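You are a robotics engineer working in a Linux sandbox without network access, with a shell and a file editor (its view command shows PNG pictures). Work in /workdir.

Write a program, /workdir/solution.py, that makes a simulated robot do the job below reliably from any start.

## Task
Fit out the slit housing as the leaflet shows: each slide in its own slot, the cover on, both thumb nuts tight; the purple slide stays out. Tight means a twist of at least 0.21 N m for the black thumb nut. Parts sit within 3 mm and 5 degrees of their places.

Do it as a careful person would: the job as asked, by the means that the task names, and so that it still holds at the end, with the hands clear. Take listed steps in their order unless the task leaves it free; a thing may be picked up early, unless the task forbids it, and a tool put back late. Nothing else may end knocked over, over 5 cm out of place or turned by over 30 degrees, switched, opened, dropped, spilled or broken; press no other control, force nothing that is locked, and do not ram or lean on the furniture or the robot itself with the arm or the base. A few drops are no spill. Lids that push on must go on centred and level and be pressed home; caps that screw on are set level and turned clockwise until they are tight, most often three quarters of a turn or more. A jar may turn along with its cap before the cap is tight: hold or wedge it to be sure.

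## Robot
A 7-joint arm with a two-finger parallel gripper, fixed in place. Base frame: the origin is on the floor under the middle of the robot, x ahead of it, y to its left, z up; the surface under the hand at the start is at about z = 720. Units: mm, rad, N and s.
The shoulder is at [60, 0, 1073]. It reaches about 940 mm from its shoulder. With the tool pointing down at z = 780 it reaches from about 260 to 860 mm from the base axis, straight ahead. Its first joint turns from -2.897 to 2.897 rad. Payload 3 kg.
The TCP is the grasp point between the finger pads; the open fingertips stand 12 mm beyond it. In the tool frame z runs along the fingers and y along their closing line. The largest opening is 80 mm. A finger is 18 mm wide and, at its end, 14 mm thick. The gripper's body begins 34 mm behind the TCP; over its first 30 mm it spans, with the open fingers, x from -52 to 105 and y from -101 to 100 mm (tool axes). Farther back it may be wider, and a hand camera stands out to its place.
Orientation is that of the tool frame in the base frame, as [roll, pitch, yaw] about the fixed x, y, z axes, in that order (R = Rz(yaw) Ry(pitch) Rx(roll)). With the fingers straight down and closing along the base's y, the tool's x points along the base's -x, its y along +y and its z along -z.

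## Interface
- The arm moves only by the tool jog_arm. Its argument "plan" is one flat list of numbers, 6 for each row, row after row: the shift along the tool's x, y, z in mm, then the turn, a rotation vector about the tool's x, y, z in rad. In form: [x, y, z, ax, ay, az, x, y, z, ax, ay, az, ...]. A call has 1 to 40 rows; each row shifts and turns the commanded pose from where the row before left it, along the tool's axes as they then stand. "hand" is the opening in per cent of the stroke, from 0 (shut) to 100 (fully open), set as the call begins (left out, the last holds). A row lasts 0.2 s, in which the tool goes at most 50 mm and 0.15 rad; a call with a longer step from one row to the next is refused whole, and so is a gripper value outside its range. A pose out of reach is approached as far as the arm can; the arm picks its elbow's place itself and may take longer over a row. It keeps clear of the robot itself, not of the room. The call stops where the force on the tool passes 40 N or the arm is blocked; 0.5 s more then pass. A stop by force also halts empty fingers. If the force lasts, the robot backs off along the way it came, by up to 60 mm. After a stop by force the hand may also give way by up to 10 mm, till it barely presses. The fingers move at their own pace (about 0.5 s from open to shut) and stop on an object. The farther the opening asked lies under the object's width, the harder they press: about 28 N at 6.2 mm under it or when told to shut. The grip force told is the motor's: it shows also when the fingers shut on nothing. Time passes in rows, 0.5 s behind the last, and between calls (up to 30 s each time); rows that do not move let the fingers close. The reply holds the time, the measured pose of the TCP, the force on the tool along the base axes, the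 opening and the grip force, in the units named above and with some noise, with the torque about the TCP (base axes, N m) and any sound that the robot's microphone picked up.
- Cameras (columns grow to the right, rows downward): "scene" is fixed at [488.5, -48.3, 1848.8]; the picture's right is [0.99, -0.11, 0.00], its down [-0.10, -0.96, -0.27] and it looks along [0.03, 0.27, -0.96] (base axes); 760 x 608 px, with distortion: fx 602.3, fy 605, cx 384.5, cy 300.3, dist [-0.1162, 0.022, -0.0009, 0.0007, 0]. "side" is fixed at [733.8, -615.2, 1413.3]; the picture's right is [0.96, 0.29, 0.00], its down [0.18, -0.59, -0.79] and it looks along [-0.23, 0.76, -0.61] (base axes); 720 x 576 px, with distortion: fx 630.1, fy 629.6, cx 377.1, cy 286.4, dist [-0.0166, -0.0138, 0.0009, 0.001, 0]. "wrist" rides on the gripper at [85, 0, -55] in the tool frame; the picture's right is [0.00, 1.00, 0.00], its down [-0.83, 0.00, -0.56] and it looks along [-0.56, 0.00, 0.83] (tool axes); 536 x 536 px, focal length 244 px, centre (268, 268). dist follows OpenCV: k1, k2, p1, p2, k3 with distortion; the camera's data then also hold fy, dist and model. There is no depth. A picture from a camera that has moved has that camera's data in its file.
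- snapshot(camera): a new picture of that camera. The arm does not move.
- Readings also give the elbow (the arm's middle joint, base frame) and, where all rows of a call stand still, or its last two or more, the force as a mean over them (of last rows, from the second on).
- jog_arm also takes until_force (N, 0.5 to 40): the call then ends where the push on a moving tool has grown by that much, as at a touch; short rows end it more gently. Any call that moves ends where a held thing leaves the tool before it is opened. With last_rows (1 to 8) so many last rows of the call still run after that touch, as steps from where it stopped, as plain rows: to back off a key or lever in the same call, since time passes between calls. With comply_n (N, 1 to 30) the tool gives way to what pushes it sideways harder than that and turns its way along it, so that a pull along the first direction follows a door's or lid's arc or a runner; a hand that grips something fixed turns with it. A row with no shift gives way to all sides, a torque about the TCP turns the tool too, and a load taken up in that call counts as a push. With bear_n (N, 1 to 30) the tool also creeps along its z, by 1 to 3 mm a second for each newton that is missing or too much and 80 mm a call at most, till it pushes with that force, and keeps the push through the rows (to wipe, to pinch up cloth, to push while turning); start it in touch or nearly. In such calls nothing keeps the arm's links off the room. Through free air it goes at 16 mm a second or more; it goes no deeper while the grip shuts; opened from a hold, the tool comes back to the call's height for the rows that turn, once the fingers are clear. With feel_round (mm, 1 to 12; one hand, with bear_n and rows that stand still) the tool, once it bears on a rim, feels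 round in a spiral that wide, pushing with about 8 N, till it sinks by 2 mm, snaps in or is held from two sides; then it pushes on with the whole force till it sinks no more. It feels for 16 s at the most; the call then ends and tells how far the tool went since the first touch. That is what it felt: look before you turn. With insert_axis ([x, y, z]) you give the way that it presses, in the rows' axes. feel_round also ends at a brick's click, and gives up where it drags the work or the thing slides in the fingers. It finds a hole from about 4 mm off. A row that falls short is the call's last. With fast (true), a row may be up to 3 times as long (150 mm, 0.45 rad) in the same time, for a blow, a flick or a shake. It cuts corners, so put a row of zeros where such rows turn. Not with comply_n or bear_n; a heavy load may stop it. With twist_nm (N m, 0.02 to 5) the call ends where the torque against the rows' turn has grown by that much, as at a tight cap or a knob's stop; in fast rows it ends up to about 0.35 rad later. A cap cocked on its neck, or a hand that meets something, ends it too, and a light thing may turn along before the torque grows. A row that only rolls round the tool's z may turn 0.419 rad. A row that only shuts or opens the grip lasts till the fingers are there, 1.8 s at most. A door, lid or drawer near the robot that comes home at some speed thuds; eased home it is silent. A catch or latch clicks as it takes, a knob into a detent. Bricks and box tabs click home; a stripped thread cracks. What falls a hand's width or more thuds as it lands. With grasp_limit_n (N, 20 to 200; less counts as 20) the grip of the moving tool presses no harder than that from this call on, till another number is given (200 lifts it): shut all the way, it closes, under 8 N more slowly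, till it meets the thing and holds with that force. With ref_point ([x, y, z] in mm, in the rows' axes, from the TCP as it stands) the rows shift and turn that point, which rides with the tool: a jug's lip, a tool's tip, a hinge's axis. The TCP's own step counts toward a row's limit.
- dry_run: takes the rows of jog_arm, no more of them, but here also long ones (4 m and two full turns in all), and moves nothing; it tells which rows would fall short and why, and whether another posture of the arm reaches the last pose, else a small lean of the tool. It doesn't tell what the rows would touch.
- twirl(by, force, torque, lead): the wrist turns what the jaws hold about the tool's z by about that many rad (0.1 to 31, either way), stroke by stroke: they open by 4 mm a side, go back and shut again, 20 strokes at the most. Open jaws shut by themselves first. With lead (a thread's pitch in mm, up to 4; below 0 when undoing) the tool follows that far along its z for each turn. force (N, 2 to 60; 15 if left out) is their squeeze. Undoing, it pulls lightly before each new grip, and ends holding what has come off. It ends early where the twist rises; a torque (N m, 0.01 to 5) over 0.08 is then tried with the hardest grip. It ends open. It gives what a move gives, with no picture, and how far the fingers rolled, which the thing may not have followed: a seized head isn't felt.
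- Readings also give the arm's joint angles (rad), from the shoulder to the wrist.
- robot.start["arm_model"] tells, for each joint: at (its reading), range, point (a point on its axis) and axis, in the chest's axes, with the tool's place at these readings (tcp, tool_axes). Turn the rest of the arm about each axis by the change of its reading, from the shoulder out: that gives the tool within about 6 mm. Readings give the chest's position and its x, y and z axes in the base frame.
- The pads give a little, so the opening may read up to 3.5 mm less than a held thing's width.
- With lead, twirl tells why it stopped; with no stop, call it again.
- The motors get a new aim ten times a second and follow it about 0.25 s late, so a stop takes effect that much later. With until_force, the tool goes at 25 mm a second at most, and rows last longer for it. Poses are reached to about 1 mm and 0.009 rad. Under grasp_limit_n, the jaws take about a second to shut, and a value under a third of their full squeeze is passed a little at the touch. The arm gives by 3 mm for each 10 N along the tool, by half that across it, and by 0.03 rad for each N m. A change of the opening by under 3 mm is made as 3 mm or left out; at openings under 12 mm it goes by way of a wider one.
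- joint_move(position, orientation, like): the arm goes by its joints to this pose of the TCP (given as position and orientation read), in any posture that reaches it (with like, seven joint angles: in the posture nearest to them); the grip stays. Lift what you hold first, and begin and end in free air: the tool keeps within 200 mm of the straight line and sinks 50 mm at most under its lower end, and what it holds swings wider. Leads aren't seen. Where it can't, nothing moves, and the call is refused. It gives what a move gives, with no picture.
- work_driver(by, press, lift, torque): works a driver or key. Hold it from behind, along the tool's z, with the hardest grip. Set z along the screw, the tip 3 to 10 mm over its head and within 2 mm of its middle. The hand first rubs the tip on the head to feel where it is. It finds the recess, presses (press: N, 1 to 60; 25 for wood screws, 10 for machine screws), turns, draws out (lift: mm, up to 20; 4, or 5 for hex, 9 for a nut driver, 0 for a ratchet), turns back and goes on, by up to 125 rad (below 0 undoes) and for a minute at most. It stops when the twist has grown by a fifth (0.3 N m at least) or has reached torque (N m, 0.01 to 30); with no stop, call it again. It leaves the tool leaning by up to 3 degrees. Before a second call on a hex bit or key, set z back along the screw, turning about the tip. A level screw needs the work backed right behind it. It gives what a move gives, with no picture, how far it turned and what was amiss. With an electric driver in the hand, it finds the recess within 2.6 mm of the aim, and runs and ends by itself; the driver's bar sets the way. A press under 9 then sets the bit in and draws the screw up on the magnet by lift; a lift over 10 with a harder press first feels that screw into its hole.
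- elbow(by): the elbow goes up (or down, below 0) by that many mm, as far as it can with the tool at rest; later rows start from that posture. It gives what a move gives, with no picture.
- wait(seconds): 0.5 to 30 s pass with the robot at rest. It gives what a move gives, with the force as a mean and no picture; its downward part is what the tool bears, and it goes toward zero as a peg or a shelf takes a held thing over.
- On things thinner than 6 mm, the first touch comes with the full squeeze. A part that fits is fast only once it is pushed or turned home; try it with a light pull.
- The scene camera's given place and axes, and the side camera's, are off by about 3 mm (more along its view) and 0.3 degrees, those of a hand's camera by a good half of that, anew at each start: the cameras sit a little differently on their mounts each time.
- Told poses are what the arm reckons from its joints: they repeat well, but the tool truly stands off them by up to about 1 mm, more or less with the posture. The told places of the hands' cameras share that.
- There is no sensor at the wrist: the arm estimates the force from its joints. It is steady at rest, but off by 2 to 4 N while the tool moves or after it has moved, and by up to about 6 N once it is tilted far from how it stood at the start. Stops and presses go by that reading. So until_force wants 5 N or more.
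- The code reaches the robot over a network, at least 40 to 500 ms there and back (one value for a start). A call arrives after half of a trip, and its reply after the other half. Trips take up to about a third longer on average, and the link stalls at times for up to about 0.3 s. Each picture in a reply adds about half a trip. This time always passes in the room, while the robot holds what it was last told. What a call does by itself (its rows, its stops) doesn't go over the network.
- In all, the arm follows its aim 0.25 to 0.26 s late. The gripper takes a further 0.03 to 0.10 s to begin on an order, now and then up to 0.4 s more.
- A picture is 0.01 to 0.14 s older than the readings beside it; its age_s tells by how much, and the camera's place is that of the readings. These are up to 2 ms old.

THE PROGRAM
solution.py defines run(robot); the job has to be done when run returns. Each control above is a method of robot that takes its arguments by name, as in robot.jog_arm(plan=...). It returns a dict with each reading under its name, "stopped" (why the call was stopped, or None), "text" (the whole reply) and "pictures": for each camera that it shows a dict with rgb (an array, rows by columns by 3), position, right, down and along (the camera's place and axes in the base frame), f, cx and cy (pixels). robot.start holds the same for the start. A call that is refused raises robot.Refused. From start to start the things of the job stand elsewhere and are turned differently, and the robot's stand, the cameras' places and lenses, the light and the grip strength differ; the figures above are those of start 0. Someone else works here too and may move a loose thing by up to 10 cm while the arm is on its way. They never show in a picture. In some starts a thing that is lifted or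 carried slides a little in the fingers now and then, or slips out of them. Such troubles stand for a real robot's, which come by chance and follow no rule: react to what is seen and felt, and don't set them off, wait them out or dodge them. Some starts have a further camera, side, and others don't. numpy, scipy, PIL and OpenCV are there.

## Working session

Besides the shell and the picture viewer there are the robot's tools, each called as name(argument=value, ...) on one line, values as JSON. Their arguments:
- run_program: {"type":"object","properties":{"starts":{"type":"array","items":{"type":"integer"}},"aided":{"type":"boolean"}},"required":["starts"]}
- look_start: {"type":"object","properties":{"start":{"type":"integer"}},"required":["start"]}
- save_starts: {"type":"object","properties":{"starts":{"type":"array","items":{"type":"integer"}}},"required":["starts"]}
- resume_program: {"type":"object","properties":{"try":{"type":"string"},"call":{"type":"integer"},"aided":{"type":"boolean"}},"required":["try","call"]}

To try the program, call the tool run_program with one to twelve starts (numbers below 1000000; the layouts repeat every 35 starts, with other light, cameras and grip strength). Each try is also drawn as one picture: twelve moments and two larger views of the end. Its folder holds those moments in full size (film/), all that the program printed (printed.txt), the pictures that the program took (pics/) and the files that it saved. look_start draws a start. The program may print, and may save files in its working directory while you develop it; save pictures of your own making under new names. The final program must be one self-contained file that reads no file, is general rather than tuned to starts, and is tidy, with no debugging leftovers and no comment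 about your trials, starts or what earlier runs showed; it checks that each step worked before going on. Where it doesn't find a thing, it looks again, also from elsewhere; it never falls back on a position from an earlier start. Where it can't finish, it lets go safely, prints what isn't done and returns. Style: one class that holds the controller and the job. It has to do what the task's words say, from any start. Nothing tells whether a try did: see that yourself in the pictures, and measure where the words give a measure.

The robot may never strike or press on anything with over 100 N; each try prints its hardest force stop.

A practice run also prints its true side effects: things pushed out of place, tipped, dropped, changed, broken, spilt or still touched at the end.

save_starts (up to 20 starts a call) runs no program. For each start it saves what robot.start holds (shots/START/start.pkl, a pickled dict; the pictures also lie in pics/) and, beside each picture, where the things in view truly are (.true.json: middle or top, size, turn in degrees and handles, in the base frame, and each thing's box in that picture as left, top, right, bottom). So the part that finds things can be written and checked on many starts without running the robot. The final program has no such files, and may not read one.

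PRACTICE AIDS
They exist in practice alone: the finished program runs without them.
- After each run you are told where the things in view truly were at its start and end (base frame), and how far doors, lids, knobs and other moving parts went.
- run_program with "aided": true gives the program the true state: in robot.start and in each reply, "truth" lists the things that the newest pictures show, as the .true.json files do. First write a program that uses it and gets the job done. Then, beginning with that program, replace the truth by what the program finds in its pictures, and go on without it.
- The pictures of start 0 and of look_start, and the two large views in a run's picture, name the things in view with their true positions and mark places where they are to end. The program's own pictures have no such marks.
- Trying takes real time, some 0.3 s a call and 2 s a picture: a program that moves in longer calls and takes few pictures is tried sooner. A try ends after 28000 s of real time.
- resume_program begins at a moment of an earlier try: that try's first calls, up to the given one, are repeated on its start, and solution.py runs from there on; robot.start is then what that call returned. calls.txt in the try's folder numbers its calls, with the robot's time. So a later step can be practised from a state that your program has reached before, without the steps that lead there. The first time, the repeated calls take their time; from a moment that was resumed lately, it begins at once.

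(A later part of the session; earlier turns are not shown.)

```bash
cd /workdir && wc -l src/*.py && cat src/00_head.py src/10_models.py src/20_arm.py
```

```text
   246 src/00_head.py
   132 src/10_models.py
   273 src/20_arm.py
   357 src/30_vision.py
   242 src/40_plan.py
   184 src/50_look.py
   289 src/60_hand.py
   129 src/70_job.py
  1852 total
"""Fit out the slit housing as its leaflet shows.

The hand's camera surveys the bench, and models of the things are fitted to the
edges in its pictures.  Grips and paths are planned against these models.  Units
are mm, rad and N; a pose is a 4 x 4 matrix in the robot's base frame.
"""
import itertools
from collections import Counter
from types import SimpleNamespace

import cv2
import numpy as np
from scipy.spatial import KDTree
from scipy.spatial.transform import Rotation

X, Y, Z = np.eye(3)
DEG = np.pi / 180


def shift(x=0.0, y=0.0, z=0.0):
    pose = np.eye(4)
    pose[:3, 3] = x, y, z
    return pose


def turn(vector):
    pose = np.eye(4)
    pose[:3, :3] = cv2.Rodrigues(np.asarray(vector, float))[0]
    return pose


def flat(x, y, z, yaw):
    return shift(x, y, z) @ turn(yaw * Z)


def spread(xs=(0,), ys=(0,), zs=(0,), yaws=(0,)):
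    """Level poses for all combinations of these places and turns."""
    x, y, z, yaw = np.array(list(itertools.product(xs, ys, zs, yaws)), float).T
    poses = np.tile(np.eye(4), (len(x), 1, 1))
    poses[:, :3, :3], poses[:, :3, 3] = Rotation.from_rotvec(yaw[:, None] * Z).as_matrix(), np.c_[x, y, z]
    return poses


def steps(reach, step):
    return np.arange(-round(reach / step), round(reach / step) + 1) * step


def invert(pose):
    return np.linalg.inv(pose)


def raised(pose, height):
    return shift(0, 0, height) @ pose


def place(pose, points):
    return np.asarray(points, float) @ pose[:3, :3].T + pose[:3, 3]


def yaw_of(pose):
    return np.arctan2(pose[1, 0], pose[0, 0])


def lean_of(tool):
    """The angle between the fingers and straight down."""
    return np.arccos(np.clip(-tool[2, 2], -1, 1))


def end_on(in_hand):
    """Whether the hand's camera looks along a held part's z, so that its end hides the rest."""
    return abs(in_hand[:3, 2] @ CAMERA) > 0.96 * norm(CAMERA)


def rotvec(matrix):
    return Rotation.from_matrix(np.array(matrix[..., :3, :3])).as_rotvec()


def norm(vectors):
    return np.linalg.norm(vectors, axis=-1)


def apart(a, b):
    """Distance and angle between two poses."""
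    return norm(a[:3, 3] - b[:3, 3]), norm(rotvec(invert(a) @ b))


def blend(a, b, share):
    pose = a @ turn(share * rotvec(invert(a) @ b))
    pose[:3, 3] = a[:3, 3] + share * (b[:3, 3] - a[:3, 3])
    return pose


def box(x0, x1, y0, y1, z0, z1, pose=np.eye(4)):
    """A box is the pose of its middle, with its half sizes in the last row."""
    solid = pose @ shift((x0 + x1) / 2, (y0 + y1) / 2, (z0 + z1) / 2)
    solid[3, :3] = abs(x1 - x0) / 2, abs(y1 - y0) / 2, abs(z1 - z0) / 2
    return solid


def carry(pose, boxes):
    """The boxes as they stand when their frame has this pose (or these poses)."""
    boxes = np.array(boxes, float).reshape(-1, 4, 4)
    bare = boxes.copy()
    bare[:, 3, :3] = 0
    moved = np.asarray(pose)[..., None, :, :] @ bare
    moved[..., 3, :3] = boxes[:, 3, :3]
    return moved


def point_gaps(points, boxes):
    """Distance from each point to each box."""
    local = np.einsum("...kj,kji->...ki", points[..., None, :] - boxes[:, :3, 3], boxes[:, :3, :3])
    return norm(np.maximum(abs(local) - boxes[:, 3, :3], 0))


def box_gaps(movers, fixed, offsets=((0, 0, 0),), far=25.0):
    """Least gap, up to `far`, between the fixed boxes and each set of movers (n, m, 4, 4) at each offset."""
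    offsets = np.array(offsets, float)
    gaps = np.full((len(movers), len(offsets)), far)
    reach = norm(movers[..., 3, :3])[..., None] + norm(offsets - offsets.mean(0)).max() + far
    n, m, k = np.nonzero(point_gaps(movers[..., :3, 3] + offsets.mean(0), fixed) < reach)
    a, b = movers[n, m], fixed[k]
    own, other = a[:, :3, :3].transpose(0, 2, 1), b[:, :3, :3].transpose(0, 2, 1)
    axes = np.concatenate([own, other, np.cross(own[:, :, None], other[:, None]).reshape(-1, 9, 3)], 1)
    length = norm(axes)[..., None]
    axes = axes / np.maximum(length, 1e-3)
    radius = abs(axes @ a[:, :3, :3]) @ a[:, 3, :3, None] + abs(axes @ b[:, :3, :3]) @ b[:, 3, :3, None]
    gap = abs(axes @ (b[:, :3, 3:] - a[:, :3, 3:] - offsets.T)) - np.where(length > 1e-3, radius, np.inf)
    np.minimum.at(gaps, n, gap.max(1))
    return gaps


def hidden(eye, points, boxes):
    """Whether a box lies between the eye and each point."""
    if not len(boxes) or not len(points):
        return np.zeros(len(points), bool)
    start = np.einsum("kj,kji->ki", eye - boxes[:, :3, 3], boxes[:, :3, :3])
    ray = np.einsum("nj,kji->nki", points - eye, boxes[:, :3, :3])
    ray[abs(ray) < 1e-9] = 1e-9
    half = boxes[:, 3, :3] - 0.15
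    one, two = (-half - start) / ray, (half - start) / ray
    enter, leave = np.minimum(one, two).max(-1), np.maximum(one, two).min(-1)
    return ((enter < leave) & (enter < 1) & (enter > 0)).any(1)


def edge(a, b, one, two=None, dark=(0, 0, 0), step=3.0, radius=0.0):
    """Points on an edge: place, direction, the normals of its faces, its dark side if known, and its rounding."""
    a, b = np.array(a, float), np.array(b, float)
    count = max(2, round(norm(b - a) / step))
    along = (b - a) / norm(b - a)
    ends = max(0.08, radius / norm(b - a))
    return [[a + (b - a) * (ends + (1 - 2 * ends) * (i + 0.5) / count), along, one, one if two is None else two, dark,
             [radius] * 3] for i in range(count)]


def box_edges(solid, step=3.0, keep=lambda point: True, radius=0.0):
    axes, half, points = solid[:3, :3].T, solid[3, :3], []
    for i, s, t in itertools.product(range(3), (-1, 1), (-1, 1)):
        j, k = (i + 1) % 3, (i + 2) % 3
        middle = solid[:3, 3] + s * half[j] * axes[j] + t * half[k] * axes[k]
        if keep(middle):
            points += edge(middle - half[i] * axes[i], middle + half[i] * axes[i], s * axes[j], t * axes[k],
                           step=step, radius=radius)
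    return points


def opening_edges(x, half_x, half_y, z, chamfer=(0.0, 0.0), step=5.0):
    """The dark outline of a rectangular hole in a level face; the chamfer is (width, depth)."""
    points = []
    for out, half, along, length in ((X, half_x, Y, half_y), (-X, half_x, Y, half_y),
                                     (Y, half_y, X, half_x), (-Y, half_y, X, half_x)):
        low = x * X + half * out + (z - chamfer[1]) * Z
        slope = chamfer[0] * Z - chamfer[1] * out if chamfer[0] else Z
        points += edge(low - length * along, low + length * along, slope, dark=-out, step=step)
        if chamfer[0]:
            rim = low + chamfer[0] * out + chamfer[1] * Z
            points += edge(rim - length * along, rim + length * along, -slope, dark=-out, step=step)
    return points


def ring(count):
    return [np.cos(a) * X + np.sin(a) * Y for a in np.arange(count) * 2 * np.pi / count]


def hole_edges(x, radius, z):
    return [[x * X + radius * out + z * Z, np.cross(Z, out), Z, Z, -out, 0 * Z] for out in ring(12)]


def on_both_faces(points, middle):
    """The edges of a top face and their like on the underside, for a plate whose middle has this pose."""
    return [[place(middle, point * flip), *np.array(rest[:-1]) * flip @ middle[:3, :3].T, rest[-1]]
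            for flip in np.array([(1, 1, 1), (1, 1, -1)]) for point, *rest in points]


def drum_edges(radius, z0, z1, ends):
    """The edges that can outline a dark upright cylinder."""
    points = []
    for out in ring(24):
        side = np.cross(Z, out)
        points += edge(radius * out + z0 * Z, radius * out + z1 * Z, out + 0.13 * side, out - 0.13 * side, -out)
        points += [[radius * out + z * Z, side, up * Z, out, -out - up * Z, 0 * Z]
                   for z, up in ((z0, -1), (z1, 1))[:ends]]
    return points


def drum(radius, z0, z1, x=0.0):
    return [box(-radius, radius, -0.42 * radius, 0.42 * radius, z0, z1, flat(x, 0, 0, a * DEG)) for a in range(0, 180, 45)]


def corners(boxes):
    signs = np.array(list(itertools.product((-1, 1), repeat=3)))
    return np.concatenate([place(solid, signs * solid[3, :3]) for solid in boxes])


def farthest_move(boxes, before, after):
    """How far any corner of the boxes goes between two poses."""
    return norm(place(after, corners(boxes)) - place(before, corners(boxes))).max()


def grain_of(rgb):
    """The edges of a picture, with their directions as doubled angles."""
    level = 0.35 + 0.65 * rgb.mean(2, keepdims=True)
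    slopes = [cv2.Sobel(rgb, -1, *order, scale=0.125) / level for order in ((1, 0), (0, 1))]
    dx, dy = [2 * slope - slope.mean(2, keepdims=True) for slope in slopes]
    power = (dx * dx + dy * dy).mean(2, keepdims=True)
    grain = np.dstack([(dx * dx - dy * dy).mean(2), 2 * (dx * dy).mean(2)]) / (power + 0.04 ** 2)
    return cv2.GaussianBlur(grain, (0, 0), 0.7)


def likeness(rgb, colour):
    """From 0 to 1, how much these colours, with the bench as 1, 1, 1, are like the named one."""
    *shares, spread_, dim, bright = COLOURS[colour]
    level = rgb.max(-1)
    off = norm(rgb / (rgb.sum(-1, keepdims=True) + 1e-6) - np.float32(shares)) / spread_
    return np.exp(-off ** 4) * np.clip((level - dim) / 0.2 + 1, 0, 1) * np.clip((bright - level) / 0.12 + 1, 0, 1)


def altered(record, **changes):
    return SimpleNamespace(**{**vars(record), **changes})


def model(shape, edges=(), screens=(), **more):
    """Boxes to keep clear of, edges to look for, and the boxes that can hide these edges."""
    return SimpleNamespace(shape=shape, edges=np.array(edges, float), screens=list(screens), **{"outline": False, **more})



# The hand, in the tool frame, without its fingers.
HAND = [box(-23, 23, -103, 103, -62, -34), box(-32, 32, -103, 103, -112, -62),
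        box(-52, -25, -16, 16, -88, -45), box(-45, 45, -104, 104, -165, -112),
        box(-14, 14, -14, 14, -14, 14, shift(92.5, 0, -68.5) @ turn(-34 * DEG * Y)),
        box(-30, 30, -7, 7, -6, 6, shift(56, 0, -86) @ turn(-24 * DEG * Y))]
ROBOT = box(-90, 140, -85, 85, 0, 1150)  # its foot and shoulder
STAND = np.array([box(-205, 165, -130, 215, 700, 742), box(-190, -140, 145, 195, 740, 1300)])  # its plate and post
TIP = 12.0  # the fingertips stand this far beyond the TCP
PAD = np.array([(x, 0, z) for x in range(-8, 9, 2) for z in range(-9, 12, 2)], float)
DOWN = turn(np.pi * Y)  # fingers down, closing along y, camera on the -x side
CAMERA = np.array([85.0, 0.0, -55.0])
CAMERA_TILT = 34.2 * DEG

# The things.  Slides and cassettes have z from the foot to the tab; the others stand on z = 0.
BENCH_Z = 720.0
TOP = 50.0  # of the housing
SLOTS = (-48.0, -24.0, 0.0, 24.0, 48.0)
POCKETS = (-81.5, 81.5)
STUDS = (-127.5, 127.5)
STUD_TOP = TOP + 20.0
LENGTH, SHOULDER = 59.0, 34.0  # of a slide or cassette, and where its tab begins
TAB = box(-6, 6, -8, 8, SHOULDER + 1, LENGTH)
PLATE = box(-1.5, 1.5, -20, 20, 0, SHOULDER)
CASE = box(-11, 11, -20, 20, 0, SHOULDER)
BODY = box(-145, 145, -30, 30, 0, TOP)
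WOOD = box(-100, 100, -35, 35, 0, 32)
LID = box(-145, 145, -27, 27, 0, 6)
UNDER_LID = box(-145, 145, -40, 40, -24, -7)  # fingers that reach down here would hold it too high over the housing
REST_TOP = 14.0
REST = [box(-99, 99, -8, 8, 0, 4)] + [box(x - 6, x + 6, -41, 41, 0, REST_TOP) for x in (-105, 105)]
BOARD = shift(0, 0, 5.8) @ turn(60 * DEG * X)  # the leaflet's face, from the middle of its lower edge
PRINT = [(-210, 0, 210, 0), (-210, 0, -210, 200), (210, 0, 210, 200), (-202, 8.5, 202, 8.5), (-202, 96.5, 202, 96.5),
         (50, 9, 50, 96), (-103, 9, -103, 96), (56, 25.5, 193, 25.5), (56, 66.5, 193, 66.5), (56, 26, 56, 66)]
PLAN_VIEW = np.array([124.0, 46.0, 0.0])  # the middle of the leaflet's picture from above
LYING = turn(np.pi / 2 * Y)
KNOB = box(-7, 7, -13.3, 13.3, 12, 26)

# Places at which to try a part that meets a rim, across and along the jaws' closing line.
ALONG = 2.4 * np.array([(0, 0), (1, 0), (-1, 0), (2, 0), (-2, 0), (3, 0), (-3, 0), (0, 0.8), (0, -0.8), (4, 0), (-4, 0)])
AROUND = 1.6 * np.array([(0, 0), (1, 0), (-1, 0), (0, 1), (0, -1), (2, 0), (-2, 0), (1, 1), (-1, -1), (1, -1), (-1, 1)])
BESIDE = 2.2 * np.array([(0, 1), (0, -1), (1, 0), (-1, 0), (2.5, 0), (-2.5, 0)])  # so that a nut is felt to sink

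# Besides its shape and edges, a part has
#   coloured, dabs: the middle of its coloured piece, and how far from it the colour is sampled
#   rests: the ways it rests on the bench
#   spins: the turns about z that leave it alike
#   entry, caught, fall: the heights over its seat at which it first can touch, is surely caught, and may slide home
#   lean: how far the tool may lean at the seat
#   nudges: the places to try there
#   lane: the y in the housing's frame from which on it is safe to carry
#   handles: each a box, the axis to close along and a cost
MODELS = {
    "slide": model(
        [PLATE, TAB], box_edges(PLATE, 4, lambda p: p[0] != 0) + box_edges(TAB, 3, radius=1.15), [PLATE, TAB],
        coloured=(0, 0, 46.5), dabs=(3, 4, 8), rests=[shift(0, 0, 1.5) @ turn(82.6 * DEG * Y)], spins=[0],
        entry=34, caught=28, fall=21, lean=56, nudges=ALONG, lane=-70,
        handles=[(TAB, 1, 0), (TAB, 0, 0.3), (PLATE, 1, 0.5), (TAB, 2, 0.7), (box(-1.5, 1.5, -8, 8, 0, LENGTH), 2, 0.7)]),
    "cassette": model(
        [CASE, TAB], box_edges(CASE, 4) + box_edges(TAB, 3, radius=1.15)
        + on_both_faces(opening_edges(0, 8.5, 13.3, 11, step=4), shift(0, 0, 16) @ LYING), [CASE, TAB],
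        coloured=(0, 0, 17), dabs=(8, 16, 13),
        rests=[np.eye(4), shift(0, 0, 11) @ LYING, shift(0, 0, 20) @ LYING @ turn(np.pi / 2 * Z)],
        spins=[0], entry=34, caught=22, fall=14, lean=56, nudges=ALONG, lane=14,
        handles=[(TAB, 0, 0), (TAB, 1, 0), (CASE, 1, 0.8), (box(-6, 6, -8, 8, 0, LENGTH), 2, 1.0)]),
    "nut": model(
        drum(13.5, 11, 26) + drum(9, 0, 11), drum_edges(13.2, 11, 26, 2) + drum_edges(8.5, 0, 11, 1),
        drum(11.9, 11.5, 25.5), outline=True,
        coloured=(0, 0, 15), dabs=(3, 4, 8),
        rests=[np.eye(4), shift(0, 0, 13.5) @ LYING, shift(0, 0, 26) @ turn(np.pi * Y)],
        spins=range(0, 180, 15), entry=13, caught=12, fall=0, lean=50, nudges=BESIDE, lane=14,
        handles=[(KNOB, 1, 0), (box(-6, 6, -6, 6, 0, 26), 2, 1.5)]),
    "cover": model(
        [LID], box_edges(LID, 8, lambda p: p[2] != 3)
        + on_both_faces(opening_edges(0, 91, 10, 3, step=8) + [p for x in STUDS for p in hole_edges(x, 4.7, 3)],
                        shift(0, 0, 3)),
        coloured=(0, 0, 3), rests=[np.eye(4)], spins=[0], entry=25, caught=13, fall=9, lean=50, nudges=AROUND, lane=0,
        handles=[(box(x - 9, x + 9, -27, 27, 0, 6), 1, abs(x) / 50) for x in (0, -30, 30, -60, 60)]
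        + [(box(x - 9, x + 9, y - 8, y + 8, 0, 6), 2, 1.5 + abs(x) / 50) for x in (0, -45, 45) for y in (-19, 19)]),
    "rest": model(REST, [p for bar in REST for p in box_edges(bar, 6, lambda p, top=2 * bar[2, 3]: p[2] == top)]),
    "block": model([WOOD], box_edges(WOOD, 8, lambda p: p[2] == 32)
                   + [p for x in np.arange(-80, 81, 32) for p in opening_edges(x, 2.1, 20.65, 32, (1.25, 1.25), 8)]),
< truncated lines 339-385 >
...00, 0), (-50, 10, 290, 0), (100, 10, 290, 0),
          (330, 10, 300, 1), (190, 10, 300, 1), (50, 10, 290, 1), (-100, 10, 290, 1)]
SECOND_SURVEY = [(-230, -70, 260, 1), (-400, 10, 260, 1), (-450, 170, 260, 0), (-340, 190, 280, 0), (-260, 70, 280, 0),
                 (-110, -60, 250, 0), (20, 40, 280, 0), (150, -60, 250, 0), (290, -50, 260, 1), (410, 70, 260, 1)]


class SlitHousingJob:
    """The robot's controller and the job."""

    def __init__(self, robot):
        self.robot = robot
        self.things = {}
        self.held = None  # the name of the part in the hand
        self.in_hand = self.as_taken = np.eye(4)  # its pose in the tool frame, as last seen and as last known to be
        self.held_width = 0.0
        self.pinch = np.zeros(3)  # the middle of the pads' touch on it
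        self.release = 80.0  # the opening that frees it
        self.slant = 0.0  # at which it was taken
        self.views = []
        self.places = {}  # where each part belongs, in the housing's frame, in the leaflet's order
        self.postures = {}
        self.bench = None
        self.grey = None
        self.mount = np.eye(4)  # the true camera frame in the told one
        self.done = []
        self.last_seen = {}
        self.searches = Counter()
        self.failed_grips = []
        self.barred = []  # postures that the robot has refused
        self.note(robot.start)
        self.aim = self.pose
        model = robot.start["arm_model"]
        axes, origin = np.array(robot.start["chest axes"]), np.array(robot.start["chest position"])
        self.rest = np.array(model["at"])
        self.low, self.high = np.array(model["range"]).T
        self.pivots = np.array(model["point"]) @ axes + origin
        self.axes = np.array(model["axis"]) @ axes
        self.axes /= norm(self.axes)[:, None]
        self.tool = shift(*(np.array(model["tcp"]) @ axes + origin)) @ turn(
            rotvec((np.array(model["tool_axes"]) @ axes).T))

    # ------------------------------------------------------------ kinematics

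    def forward(self, joints):
        """Tool poses, joint pivots and joint axes for rows of joint angles."""
        count = len(joints)
        rot, origin = np.tile(np.eye(3), (count, 1, 1)), np.zeros((count, 3))
        pivots, axes = np.zeros((count, 7, 3)), np.zeros((count, 7, 3))
        for i, (pivot, axis) in enumerate(zip(self.pivots, self.axes)):
            pivots[:, i], axes[:, i] = rot @ pivot + origin, rot @ axis
            angle = (joints[:, i] - self.rest[i])[:, None, None]
            cross = np.cross(np.eye(3), axis)
            rot = rot @ (np.eye(3) + np.sin(angle) * cross + (1 - np.cos(angle)) * cross @ cross)
            origin = pivots[:, i] - rot @ pivot
        poses = np.tile(np.eye(4), (count, 1, 1))
        poses[:, :3, :3], poses[:, :3, 3] = rot, origin
        return poses @ self.tool, pivots, axes

    def solve(self, goals, joints, rounds=45, ease=0.25, facing=True):
        """Joint angles for the goal poses, or for their places alone, from these seeds; also which were reached."""
        joints = np.array(joints, float)
        goals = np.broadcast_to(goals, (len(joints), 4, 4))
        middle, span = (self.high + self.low) / 2, (self.high - self.low) / 2
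        for left in range(rounds, -1, -1):
            poses, pivots, axes = self.forward(joints)
            error = np.hstack([(goals[:, :3, 3] - poses[:, :3, 3]) / 300,
                               facing * rotvec(goals[:, :3, :3] @ poses[:, :3, :3].transpose(0, 2, 1))])
            if not left:
                return joints, norm(error) < 0.003
            columns = np.concatenate([np.cross(axes, poses[:, None, :3, 3] - pivots) / 300, facing * axes], 2)
            rows = columns.transpose(0, 2, 1)
            drift = -ease * (left > 8) * ((joints - middle) / span) ** 5
            drift[:, 2] -= 0.2 * ease * (left > 8) * joints[:, 2]
            wanted = error[..., None] - rows @ drift[..., None]
            step = drift + (columns @ np.linalg.solve(rows @ columns + 1e-3 * np.eye(6), wanted))[..., 0]
            step /= np.maximum(1, abs(step).max(1, keepdims=True) / 0.4)
            joints = np.clip(joints + step, self.low + 0.04, self.high - 0.04)

    def in_reach(self, poses):
        """Whether the stretched arm would be long enough for these poses of the tool."""
        wrist, shoulder = place(invert(self.tool), self.pivots[5]), self.pivots[1] - poses[:, :3, 3]
        local = np.einsum("ni,nij->nj", shoulder, poses[:, :3, :3])
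        span = norm(self.pivots[3] - self.pivots[1]) + norm(self.pivots[5] - self.pivots[3])
        return np.hypot(norm(local[:, :2]) - norm(wrist[:2]), local[:, 2] - wrist[2]) < span + 5

    def strain(self, joints):
        """How awkward a posture is: near its joints' ends, stretched, or with the elbow out."""
        room = np.minimum(joints - self.low, self.high - joints)
        return ((np.maximum(0, 0.45 - room) ** 2).sum(-1) * 12 + 0.3 * joints[..., 2] ** 2
                + 0.08 * joints[..., 4] ** 2 + 6 * np.maximum(0, 0.9 - joints[..., 3]) ** 2)

    def posture(self, poses, leave_out=(), seed=None):
        """The best posture at the first pose from which the arm passes through the others."""
        offset = poses[0][:3, 3] - self.pivots[0]
        bearing = np.arctan2(offset[1], offset[0])
        seeds = [[bearing + swing, 0.4, -swing, 2.0, roll, 0.7, spin] for swing, roll, spin in
                 itertools.product((-0.6, 0, 0.6), (-1.2, 0, 1.2), (-2.6, -0.8, 1.0))]
        first, good = self.solve(poses[0], seeds if seed is None else [seed])
        first = joints = first[good]
        cost = np.zeros(len(first))
        for pose in poses:
            if not len(first):
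                return None, np.inf
            after, good = self.solve(pose, joints, 14, 0.1)
            good &= (abs(after - joints).max(1) < 1.2) & (self.link_gaps(after, leave_out) > 5)
            first, joints, cost = first[good], after[good], np.maximum(cost, self.strain(after))[good]
        if not len(first):
            return None, np.inf
        best = np.argmin(cost + 0.02 * abs(first - self.joints).sum(1))
        return first[best], cost[best]

    # ------------------------------------------------------------ clearance

    @staticmethod
    def fingers(opening):
        inner = opening / 2
        return [part for s in (-1, 1) for part in (
            box(-9, 9, s * inner, s * (inner + 14), -12, TIP),
            box(-10, 10, s * (inner + 2), s * (inner + 21), -22, -12),
            box(-11, 11, s * (inner + 4), s * (inner + 27), -36, -22))]

    def obstacles(self, leave_out=()):
        return np.concatenate([STAND] + [carry(thing.pose, thing.shape) for name, thing in self.things.items()
                                         if name not in leave_out and name != self.held])

    def load(self):
        """The boxes of the held part, in the tool frame."""
        if self.held is None:
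            return []
        return list(carry(self.in_hand, self.things[self.held].shape))

    def gaps(self, poses, boxes, leave_out=()):
        """Least gap between the things and these boxes of the tool, at each pose."""
        return box_gaps(carry(np.array(poses), boxes), self.obstacles(leave_out))[:, 0]

    def link_gaps(self, joints, leave_out=()):
        """Least gap between the things and the arm's links, taken as balls; refused postures count as touching."""
        poses, pivots, axes = self.forward(joints)
        shoulder, upper, elbow, wrist = pivots[:, 1], pivots[:, 2], pivots[:, 3], pivots[:, 5]
        balls = [wrist + s * axes[:, 5] for s in (-45, 0, 55)] + [poses[:, :3, 3] - 215 * poses[:, :3, 2]]
        balls += [elbow + s * (wrist - elbow) for s in (0, 0.25, 0.5, 0.75)]
        balls += [shoulder + s * (upper - shoulder) for s in (0.5, 0.75, 1)]
        radii = np.array([62, 62, 62, 58, 95, 95, 95, 100, 80, 80, 80])
        gaps = (point_gaps(np.stack(balls, 1), self.obstacles(leave_out)) - radii[:, None]).min((1, 2), initial=100)
        for barred in self.barred:
            gaps = np.minimum(gaps, 150 * (abs(joints - barred).max(1) - 0.15))
        return gaps

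    # ------------------------------------------------------------ motion

    def note(self, reply):
        self.reply = reply
        self.pose = shift(*reply["position"])
        self.pose[:3, :3] = Rotation.from_euler("xyz", reply["orientation"]).as_matrix()
        self.joints = np.array(reply["joint angles"])
        self.width = reply["width"]
        if reply["stopped"] or "out of reach" in reply["text"]:
            self.aim = self.pose
        if self.held and self.width < self.held_width - 4:
            name = self.let_go()
            raise RuntimeError(f"the {name} slipped out of the fingers")

    def let_go(self):
        """Book the held part as lying where the hand has it, until a look tells better."""
        name, self.held = self.held, None
        self.things[name].pose = self.pose @ self.in_hand
        self.things[name].sure = self.things[name].seen_close = False
        return name

    def put_down(self):
        """Open the fingers round the held part; gives its name."""
        name = self.let_go()
        self.set_opening(self.release)
        return name

    def rows(self, goal, pace):
        distance, angle = apart(self.aim, goal)
        count = int(np.clip(np.ceil(max(distance / pace, angle / min(0.12, pace / 100))), 1, 40))
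        stations = [blend(self.aim, goal, i / count) for i in range(count + 1)]
        moves = [invert(a) @ b for a, b in zip(stations, stations[1:])]
        return [float(v) for step in moves for v in (*step[:3, 3], *rotvec(step))]

    def line(self, goal, pace=20.0, **options):
        """Move the tool along a straight line; tells why it stopped, if it did."""
        plan = self.rows(goal, pace)
        self.aim = goal
        self.note(self.robot.jog_arm(plan=plan, **options))
        return self.reply["stopped"]

    def feel(self, goal, pace=2.0, force=7.0):
        """Move gently toward the goal until something is met; tells how much of the way is left."""
        return apart(self.pose, goal)[0] if self.line(goal, pace, until_force=force) else 0.0

    def trim(self, goal, pace=5.0):
        """Move gently to the goal and take out what the arm falls short of it; tells whether the way was free."""
        aim = goal
        for _ in range(4):
            if self.feel(aim, pace, 9.0):
                return False
            distance, angle = apart(self.pose, goal)
            if distance < 0.35 and angle < 0.004:
                break
            aim = goal @ invert(self.pose) @ self.aim
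        return True

    def rise(self):
        """Come straight up until the hand and its load are over what stands on the bench."""
        lowest = place(self.pose, corners(self.fingers(self.width) + self.load()))[:, 2].min() - self.bench[2, 3]
        over_housing = point_gaps(self.pose[:3, 3], carry(self.bench, [BODY]))[0] < 60
        height = min(LIFT, LIFT + 20 * over_housing - lowest)
        if height > 8 and self.feel(raised(self.aim, height), 6.0, 18.0) > 15:
            if self.held:
                self.put_down()
            raise RuntimeError("the hand was caught on its way up")

    def set_opening(self, opening, **options):
        self.note(self.robot.jog_arm(plan=[0.0] * 18, hand=float(np.clip(opening / 0.8, 0, 100)), **options))

    def hop(self, pose, joints):
        try:
            reply = self.robot.joint_move(
                position=[float(v) for v in pose[:3, 3]], like=[float(v) for v in joints],
                orientation=[float(v) for v in Rotation.from_matrix(pose[:3, :3]).as_euler("xyz")])
        except self.robot.Refused:
            self.barred.append(joints)
            self.postures = {}
            raise
        self.aim = pose
        self.note(reply)
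        return self.reply["stopped"]

    def detours(self, goal, joints):
        """Rows of postures that may lead to the goal: first the straight and low ones, at last some at random."""
        count = int(max(2, np.ceil(abs(joints - self.joints).max() / 0.55), np.ceil(apart(self.pose, goal)[0] / 170)))
        shares = np.linspace(0, 1, count + 1)[:, None]
        direct = self.joints + shares * (joints - self.joints)
        sides = (0, 0), (0, -90), (0, 90), (-90, 0), (90, 0)
        ways = sorted(itertools.product((0, 25, 50, 90, 150, 240), (0, 60, 130), (0, -1, 1), sides),
                      key=lambda way: way[0] + way[1] * (4 if self.held else 1) + 20 * abs(way[2]) + 80 * any(way[3]))
        for up, back, lag, side in ways:  # with a lag, the tool moves mostly before it turns, or mostly after
            poses, progress = self.forward(direct)[0], np.clip((1 + abs(lag)) * shares - max(0, lag), 0, 1)
            swerve = up * Z - back * self.bench[:3, 1] + np.outer(np.linspace(*side, count + 1), self.bench[:3, 0])
            poses[:, :3, 3] = self.pose[:3, 3] + progress * (goal - self.pose)[:3, 3] + swerve
            stations = self.solve(poses, direct, 8, facing=False)[0]
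            yield stations[1:-1]
            if up or any(side):
                yield stations
        random = np.random.default_rng(len(self.failed_grips))
        for size in np.linspace(0.1, 0.8, 80):
            swerve = size * (random.normal(0, 0.6, 7) - (0, 0.6, 0, 0.4, 0, 0, 0))
            yield np.clip(direct + (0.3 + 0.7 * np.sin(np.pi * shares)) * swerve, self.low + 0.05, self.high - 0.05)

    def route(self, goal, joints):
        """Stations of a free way to the goal pose in the given posture."""
        solids = HAND + self.fingers(self.width) + self.load()
        fixed = np.concatenate([self.obstacles(), carry(self.bench, [CLUTTER]), [ROBOT]])
        for stations in self.detours(goal, joints):
            way = np.vstack([self.joints, stations, joints])
            if abs(np.diff(way, axis=0)).max() > 1.1:
                continue
            fine = np.vstack([np.linspace(a, b, 12) for a, b in zip(way, way[1:])])
            gaps = np.minimum(box_gaps(carry(self.forward(fine)[0], solids), fixed)[:, 0], self.link_gaps(fine))
            ends = np.minimum(gaps[0] - 2 + np.arange(len(gaps)), gaps[-1] - 2 + np.arange(len(gaps))[::-1])
            if (gaps > np.minimum(15, ends)).all():
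                return list(zip([*self.forward(stations)[0], goal], way[1:]))
        return None

    def travel(self, goal, joints=None):
        """Go through free air to the goal pose."""
        if joints is None:
            joints = self.posture([goal])[0]
        stations = None if joints is None else self.route(goal, joints)
        if stations is None:
            raise RuntimeError("there is no free way for the arm")
        for pose, station in stations:
            if self.hop(pose, station):
                raise RuntimeError("a move was stopped: " + self.reply["stopped"])
```

```bash
cd /workdir && cat src/40_plan.py
```

```text
    # ------------------------------------------------------------ planning

    def grips(self, name, pose, slants=((0, 0),)):
        """The ways to turn the hand to a part that has this pose, the likeliest first.

        At a slant (a skew about the upright and a roll, in degrees) the jaws pinch its corners or square it up.
        """
        kind, found = self.things[name].kind, []
        part, pitches = MODELS[kind], np.arange(0, 360, 5 if len(slants) == 1 else 10) * DEG
        turns = np.array([turn(pitch * Y) @ turn(flip * Z) for pitch in pitches for flip in (0, np.pi)])
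        for spin, (handle, axis, cost), (skew, roll) in itertools.product(part.spins, part.handles, np.array(slants) * DEG):
            order = [(axis + 2) % 3, axis, (axis + 1) % 3]
            face = shift(*handle[:3, 3])
            face[:3, :3] = handle[:3, order]
            square = pose @ turn(spin * DEG * Z)
            centre, along = shift(*(square @ face)[:3, 3]), np.cross((square @ face)[:3, 1], Z)
            if norm(along) < 0.5:
                continue
            at = centre @ turn(skew * Z) @ turn(roll * along / norm(along)) @ invert(centre) @ square
            tools = face @ turns
            for tool in tools[self.in_reach(at @ tools) & ((at @ tools)[:, 2, 2] < -np.cos(56 * DEG))]:
                lean = lean_of(at @ tool)
                poor_sight = (max(0, 55 - abs(place(tool, CAMERA)[2])) / 40 if kind == "cover"
                              else 0.9 * end_on(invert(tool)))
                guess = cost + 0.25 * lean + 0.3 * lean ** 2 + poor_sight + 2 * abs(skew) + 3 * abs(roll)
                found.append(SimpleNamespace(lying=square, at=at, face=face, half=handle[3, order], tool=tool, cost=None,
                                             slant=abs(skew) + abs(roll), guess=guess + 0.4 * self.failures(at @ tool)))
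        return sorted(found, key=lambda grip: grip.guess)

    def failures(self, tool):
        """How often the hand was at about this pose in vain."""
        return sum(np.less(apart(tool, other), (30, 0.4)).all() for other in self.failed_grips)

    def settle(self, name, grip, leave_out=()):
        """Find where the pads sit best on the handle, how wide to open, the arm's posture, and what the grip costs."""
        grip.cost = np.inf
        thing, tool = self.things[name], grip.at @ grip.tool
        closing = tool[:3, 1]
        along = np.cross(closing, Z) / norm(np.cross(closing, Z))
        offsets = np.array([a * along + b * np.cross(along, closing) for a in steps(12, 2) for b in np.arange(-8, 24, 0.75)])
        pads = (PAD @ tool[:3, :3].T + offsets[:, None]) @ (grip.at @ grip.face)[:3, :3]
        touch = np.clip((grip.half - abs(pads)) / 2 + 0.5, 0, 1)[..., ::2].prod(-1)
        enough = 4 * touch.sum(1) > 30
        offsets, touch, area = offsets[enough], touch[enough], 4 * touch[enough].sum(1)
        solids = self.obstacles([name, *leave_out])
        own = carry(grip.at, thing.shape + ([UNDER_LID] if thing.kind == "cover" and grip.half[1] > 20 else []))
        body = box_gaps(carry([tool], HAND), np.concatenate([solids, own]), offsets)[0]
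        if body.max() < 2:
            return
        options, shallow = [], (touch @ PAD[:, 2] / touch.sum(1)).clip(0) * (thing.kind in ("cover", "nut"))
        shut = box_gaps(carry([tool], self.fingers(2 * grip.half[1] + 3)), np.concatenate([solids, own]), offsets)[0]
        for play, extra in ((7, 0), (4.5, 0.15), (2.5, 0.5)):
            opening = 2 * (grip.half[1] + play + 9 * grip.slant)
            tips, itself = [box_gaps(carry([tool], self.fingers(opening)), boxes, offsets)[0]
                            for boxes in (solids, carry(grip.lying, thing.shape))]
            cost = (extra + 40 / area + 0.02 * shallow + 0.01 * abs(offsets @ along)
                    + 0.5 * np.exp(0.7 - tips) + 0.8 * np.exp((2 - body) / 3))
            cost[(np.min([tips, shut, itself], 0) < 0.7) | (body < 2) | (opening > 79)] = np.inf
            options.append((cost.min(), opening, cost.argmin()))
        cost, grip.opening, best = min(options)
        if cost == np.inf:
            return
        tool, grip.pinch = shift(*offsets[best]) @ tool, np.average(PAD, 0, touch[best])
        rises, loose = np.arange(3, LIFT, 4)[:, None] * Z, self.obstacles([name, "housing", "block", "leaflet", *leave_out])
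        if (box_gaps(carry([tool], HAND + self.fingers(grip.opening)), solids, rises).min() < 0.7
                or box_gaps(carry([grip.lying], thing.shape), loose, rises[1:]).min() < -2.5):
            return
        grip.tool = invert(grip.at) @ tool
        grip.joints, strain = self.posture([raised(tool, LIFT), raised(tool, LIFT / 2), tool], [name])
        grip.cost = grip.guess + cost + strain

    def way_up(self):
        """Poses by which to lift the held part, drawing it in from the bench's edge as low as there is room."""
        wanted = MODELS[self.things[self.held].kind].lane - place(invert(self.bench), self.pose[:3, 3])[1]
        ins, ups = np.arange(0, max(1, wanted), 8)[:, None] * self.bench[:3, 1], np.arange(12, LIFT + 30, 10)
        solids, offsets = carry([self.pose], HAND + self.fingers(self.width) + self.load()), ins[:, None] + ups[:, None] * Z
        gaps = box_gaps(solids, self.obstacles(["bench"]), offsets.reshape(-1, 3)).reshape(len(ins), -1)
        way, last, level = [], self.aim, 0
        for offset, column in zip(ins[1:], gaps[1:]):
            pose, height = shift(*offset) @ self.aim, max(level, ups[column < 7].max(initial=2) + 10)
            ends = [raised(pose, height), raised(pose, max(height, LIFT))]
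            if height > ups[-1] or self.posture(ends, seed=self.joints)[0] is None:
                break
            if height > level:
                way += [raised(last, level)] * bool(level) + [raised(last, height)]
            last, level = pose, height
        return way + [raised(last, level)] * bool(level) + [raised(last, LIFT)] * bool(level < LIFT)

    def placing(self, name, in_hand, opening, target, seat, lenient=False):
        """How the hand can leave a part at the target: the height at which it lets go, the posture and the cost."""
        part, tool = MODELS[self.things[name].kind], target @ invert(in_hand)
        if lean_of(tool) > ((part.lean if seat else 56) + 10 * lenient) * DEG:
            return None
        if not seat and self.gaps([target], part.shape, [name, "bench"])[0] < 6:
            return None
        heights, solids = np.arange(0, LIFT, 1.0), self.obstacles([name])
        body, tips = [box_gaps(carry([tool], boxes), solids, heights[:, None] * Z)[0]
                      for boxes in (HAND, self.fingers(opening))]
        for margin in (5, 2.5, 0):
            height = heights[(body < margin) | (tips < 0.5 + seat)].max(initial=-1) + 1
            if height <= (part.fall if seat else 2) + 4 * lenient:
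                break
        else:
            return None
        key = tuple(np.round(raised(tool, height)[:3] * (30, 30, 30, 0.3)).flat)
        if key not in self.postures:
            self.postures[key] = self.posture([raised(tool, LIFT), raised(tool, LIFT / 2), raised(tool, height)], [name])
        joints, strain = self.postures[key]
        if joints is None:
            return None
        return SimpleNamespace(target=target, height=height, joints=joints,
                               cost=strain + 0.015 * height + 0.2 * lean_of(tool) + 0.2 * (5 - margin))

    def best_placing(self, name, in_hand, opening, targets, seat, lenient=False):
        found = [self.placing(name, in_hand, opening, target, seat, lenient) for target in targets]
        return min(filter(None, found), key=lambda placing: placing.cost, default=None)

    def plan(self, name, grips, targets=None, seat=True, leave_out=(), enough=6, most=np.inf):
        """The best of the grips with which the part can be taken and, if there are targets, be left at one."""
        limit = (MODELS[self.things[name].kind].lean if seat else 56) * DEG
        best, count = None, 0
        for grip in grips:
            if count >= enough or grip.guess + 0.4 > most:
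                break
            if targets is not None and min(lean_of(target @ grip.tool) for target in targets) > limit:
                continue
            if grip.cost is None:
                self.settle(name, grip, leave_out)
            cost = grip.cost
            if cost < np.inf and targets is not None:
                placing = self.best_placing(name, invert(grip.tool), grip.opening, targets, seat)
                cost += placing.cost if placing else np.inf
            count += cost < np.inf
            if cost < most:
                best, most = grip, cost
        return best, most if best else np.inf

    def pushing(self, name, way, length):
        """The best set of the shut fingers behind a part, to push it this far in this direction."""
        thing, fingers, solids = self.things[name], self.fingers(0), self.obstacles([name])
        own, outline = carry(thing.pose, thing.shape), place(thing.pose, corners(thing.shape))
        runs, best = np.arange(-np.ptp(outline @ way) / 2 - 44, length, 4), None
        for pitch, yaw in itertools.product((0, 20, -20, 40, -40), range(0, 360, 30)):
            tool = flat(*outline.mean(0), yaw_of(self.bench) + yaw * DEG) @ turn(pitch * DEG * Y) @ DOWN
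            tool = shift(*-TIP * tool[:3, 2]) @ tool
            tool = raised(tool, self.bench[2, 3] - place(tool, corners(fingers))[:, 2].min())
            for height, side in itertools.product((1.2, 8, 14), (0, 8, -8)) if self.in_reach(tool[None])[0] else ():
                offsets = runs[:, None] * way + side * np.cross(way, Z) + height * Z
                tips, body = [box_gaps(carry([tool], boxes), own, offsets)[0] for boxes in (fingers, HAND)]
                first, touch = (tips < 4).argmax() - 1, (tips < 0).argmax()
                path, start = offsets[first:touch + int(length / 4)], shift(*offsets[first]) @ tool
                if first < 0 or tips.min() > -2 or body[touch] < 2:
                    continue
                path = np.vstack([path[0] + np.arange(4, LIFT, 8)[:, None] * Z, path[-1] + 30 * Z, path])
                tips, body = [box_gaps(carry([tool], boxes), solids, path).min() for boxes in (fingers, HAND)]
                if tips > 1 and body > 4:
                    joints, strain = self.posture([raised(start, LIFT), start, shift(*path[-1]) @ tool], [name])
                    cost = strain + abs(pitch) / 150 + (height + abs(side)) / 30 + 2 / body + 0.4 * self.failures(start)
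                    if cost < (best.cost if best else np.inf):
                        best = SimpleNamespace(at=start, tool=np.eye(4), opening=0, joints=joints, cost=cost, way=way,
                                               length=(path[-1] - offsets[first]) @ way)
                    break
        return best

    def push_for(self, name, most):
        """A push that brings a part to where it is easier to take, if both together cost no more than this."""
        thing, found = self.things[name], []
        solids, own = self.obstacles([name, "bench"]), carry([thing.pose], thing.shape)
        x, y, _ = place(invert(self.bench), self.middle(name))
        for direction in ring(12):
            way = self.bench[:3, :3] @ direction
            for length in (40, 80, 140, 200):
                gaps = box_gaps(own, solids, np.arange(0, length + 8, 4)[:, None] * way)[0]
                if (gaps.min() < min(2, gaps[0] - 1.5) or y + length * direction[1] < min(y - 1, -40)
                        or abs(x + length * direction[0]) > max(abs(x) + 1, 420)):
                    break
                grips = self.grips(name, shift(*length * way) @ thing.pose)
                found.append((length / 200 + self.plan(name, grips, enough=2, most=min(most, 3))[1], way, length))
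                if found[-1][0] < 1.3:
                    break
        best = None
        for onward, way, length in sorted(found, key=lambda item: item[0])[:8]:
            push = onward + 0.3 < most and self.pushing(name, way, length)
            if push and onward + push.cost < most:
                best, most = push, onward + push.cost
        return best

    def seats(self, name):
        """The poses in which a part is in its place."""
        count = 8 if self.things[name].kind == "nut" else 2
        return [self.things["housing"].pose @ flat(*self.places[name], 2 * np.pi * i / count) for i in range(count)]

    def bare(self, points):
        """Whether the survey saw plain bench at these points."""
        seen = np.zeros(points.shape[:-1], bool)
        for view in self.views:
            pixels = self.project(view, points)
            colour = self.sample(view.rgb, pixels)
            seen |= (self.inside(view, pixels) & (abs(colour - 1).max(-1) < 0.17) & (np.ptp(colour, axis=-1) < 0.08)
                     & ~hidden(self.eye(view)[:3, 3], points.reshape(-1, 3), view.hand).reshape(seen.shape))
        return seen

    def free_spots(self, name):
        """Open places on the bench within easy reach, the best first."""
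        points = self.grid(BENCH_AREA, 15, [0]).reshape(-1, 3)
        room = point_gaps(points + 8 * Z, self.obstacles([name, "bench"])).min(1)
        inner, outer = [points[:, None] + radius * np.array(ring(8)) for radius in (36, 80)]
        known = point_gaps(outer, self.obstacles(["bench"])).min(-1) < 15
        reach = norm(points[:, :2] - self.pivots[0, :2])
        brink = 3 * (1 + MODELS[self.things[name].kind].outline) * (place(invert(self.bench), points)[:, 1] < -80)
        cost = (brink + abs(reach - 540) / 150 + 60 / np.clip(room, 1, 120) + norm(points - self.things[name].pose[:3, 3]) / 600
                + 0.7 * (~self.bare(outer) & ~known).sum(1) + 100 * ((room < 48) | ~self.bare(inner).all(1)))
        spots = []
        while len(spots) < 10 and cost.min() < 100:
            spots.append(points[cost.argmin()])
            cost[norm(points - spots[-1]) < 55] = np.inf
        return spots

    def layovers(self, name):
        """Sets of like poses in which a part could be laid down to be taken anew."""
        part = MODELS[self.things[name].kind]
        spots = self.free_spots(name)
        for rest, spot in itertools.product(part.rests[:2], spots):
            spins = np.arange(0, 360, 30 if part.outline else 180) * DEG
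            for yaw in [0] if part.outline and rest[2, 2] > 0.9 else np.arange(0, 180 if rest[2, 2] > 0.9 else 360, 30):
                pose = flat(*spot, yaw_of(self.bench) + yaw * DEG) @ shift(*-place(rest, 25 * Z)[:2]) @ rest
                yield [pose @ turn(spin * Z) for spin in spins]

    def layover(self, name, can_reach):
        """The best layover that `can_reach` prices, and from which the part can go on to its seat."""
        found, spare = [], None
        choices = ((*can_reach(targets), targets) for targets in self.layovers(name))
        for choice, cost, targets in itertools.islice((item for item in choices if item[0] is not None), 40):
            if spare is None and abs(targets[0][2, 2] - self.things[name].pose[2, 2]) > 0.5:
                spare = choice, targets
            grip, onward = self.plan(name, self.grips(name, targets[0]), self.seats(name), enough=2)
            if grip is not None:
                found.append((cost + onward, choice, targets))
                if onward < 1.6 or len(found) == 4:
                    break
        return min(found, key=lambda item: item[0])[1:] if found else spare
```

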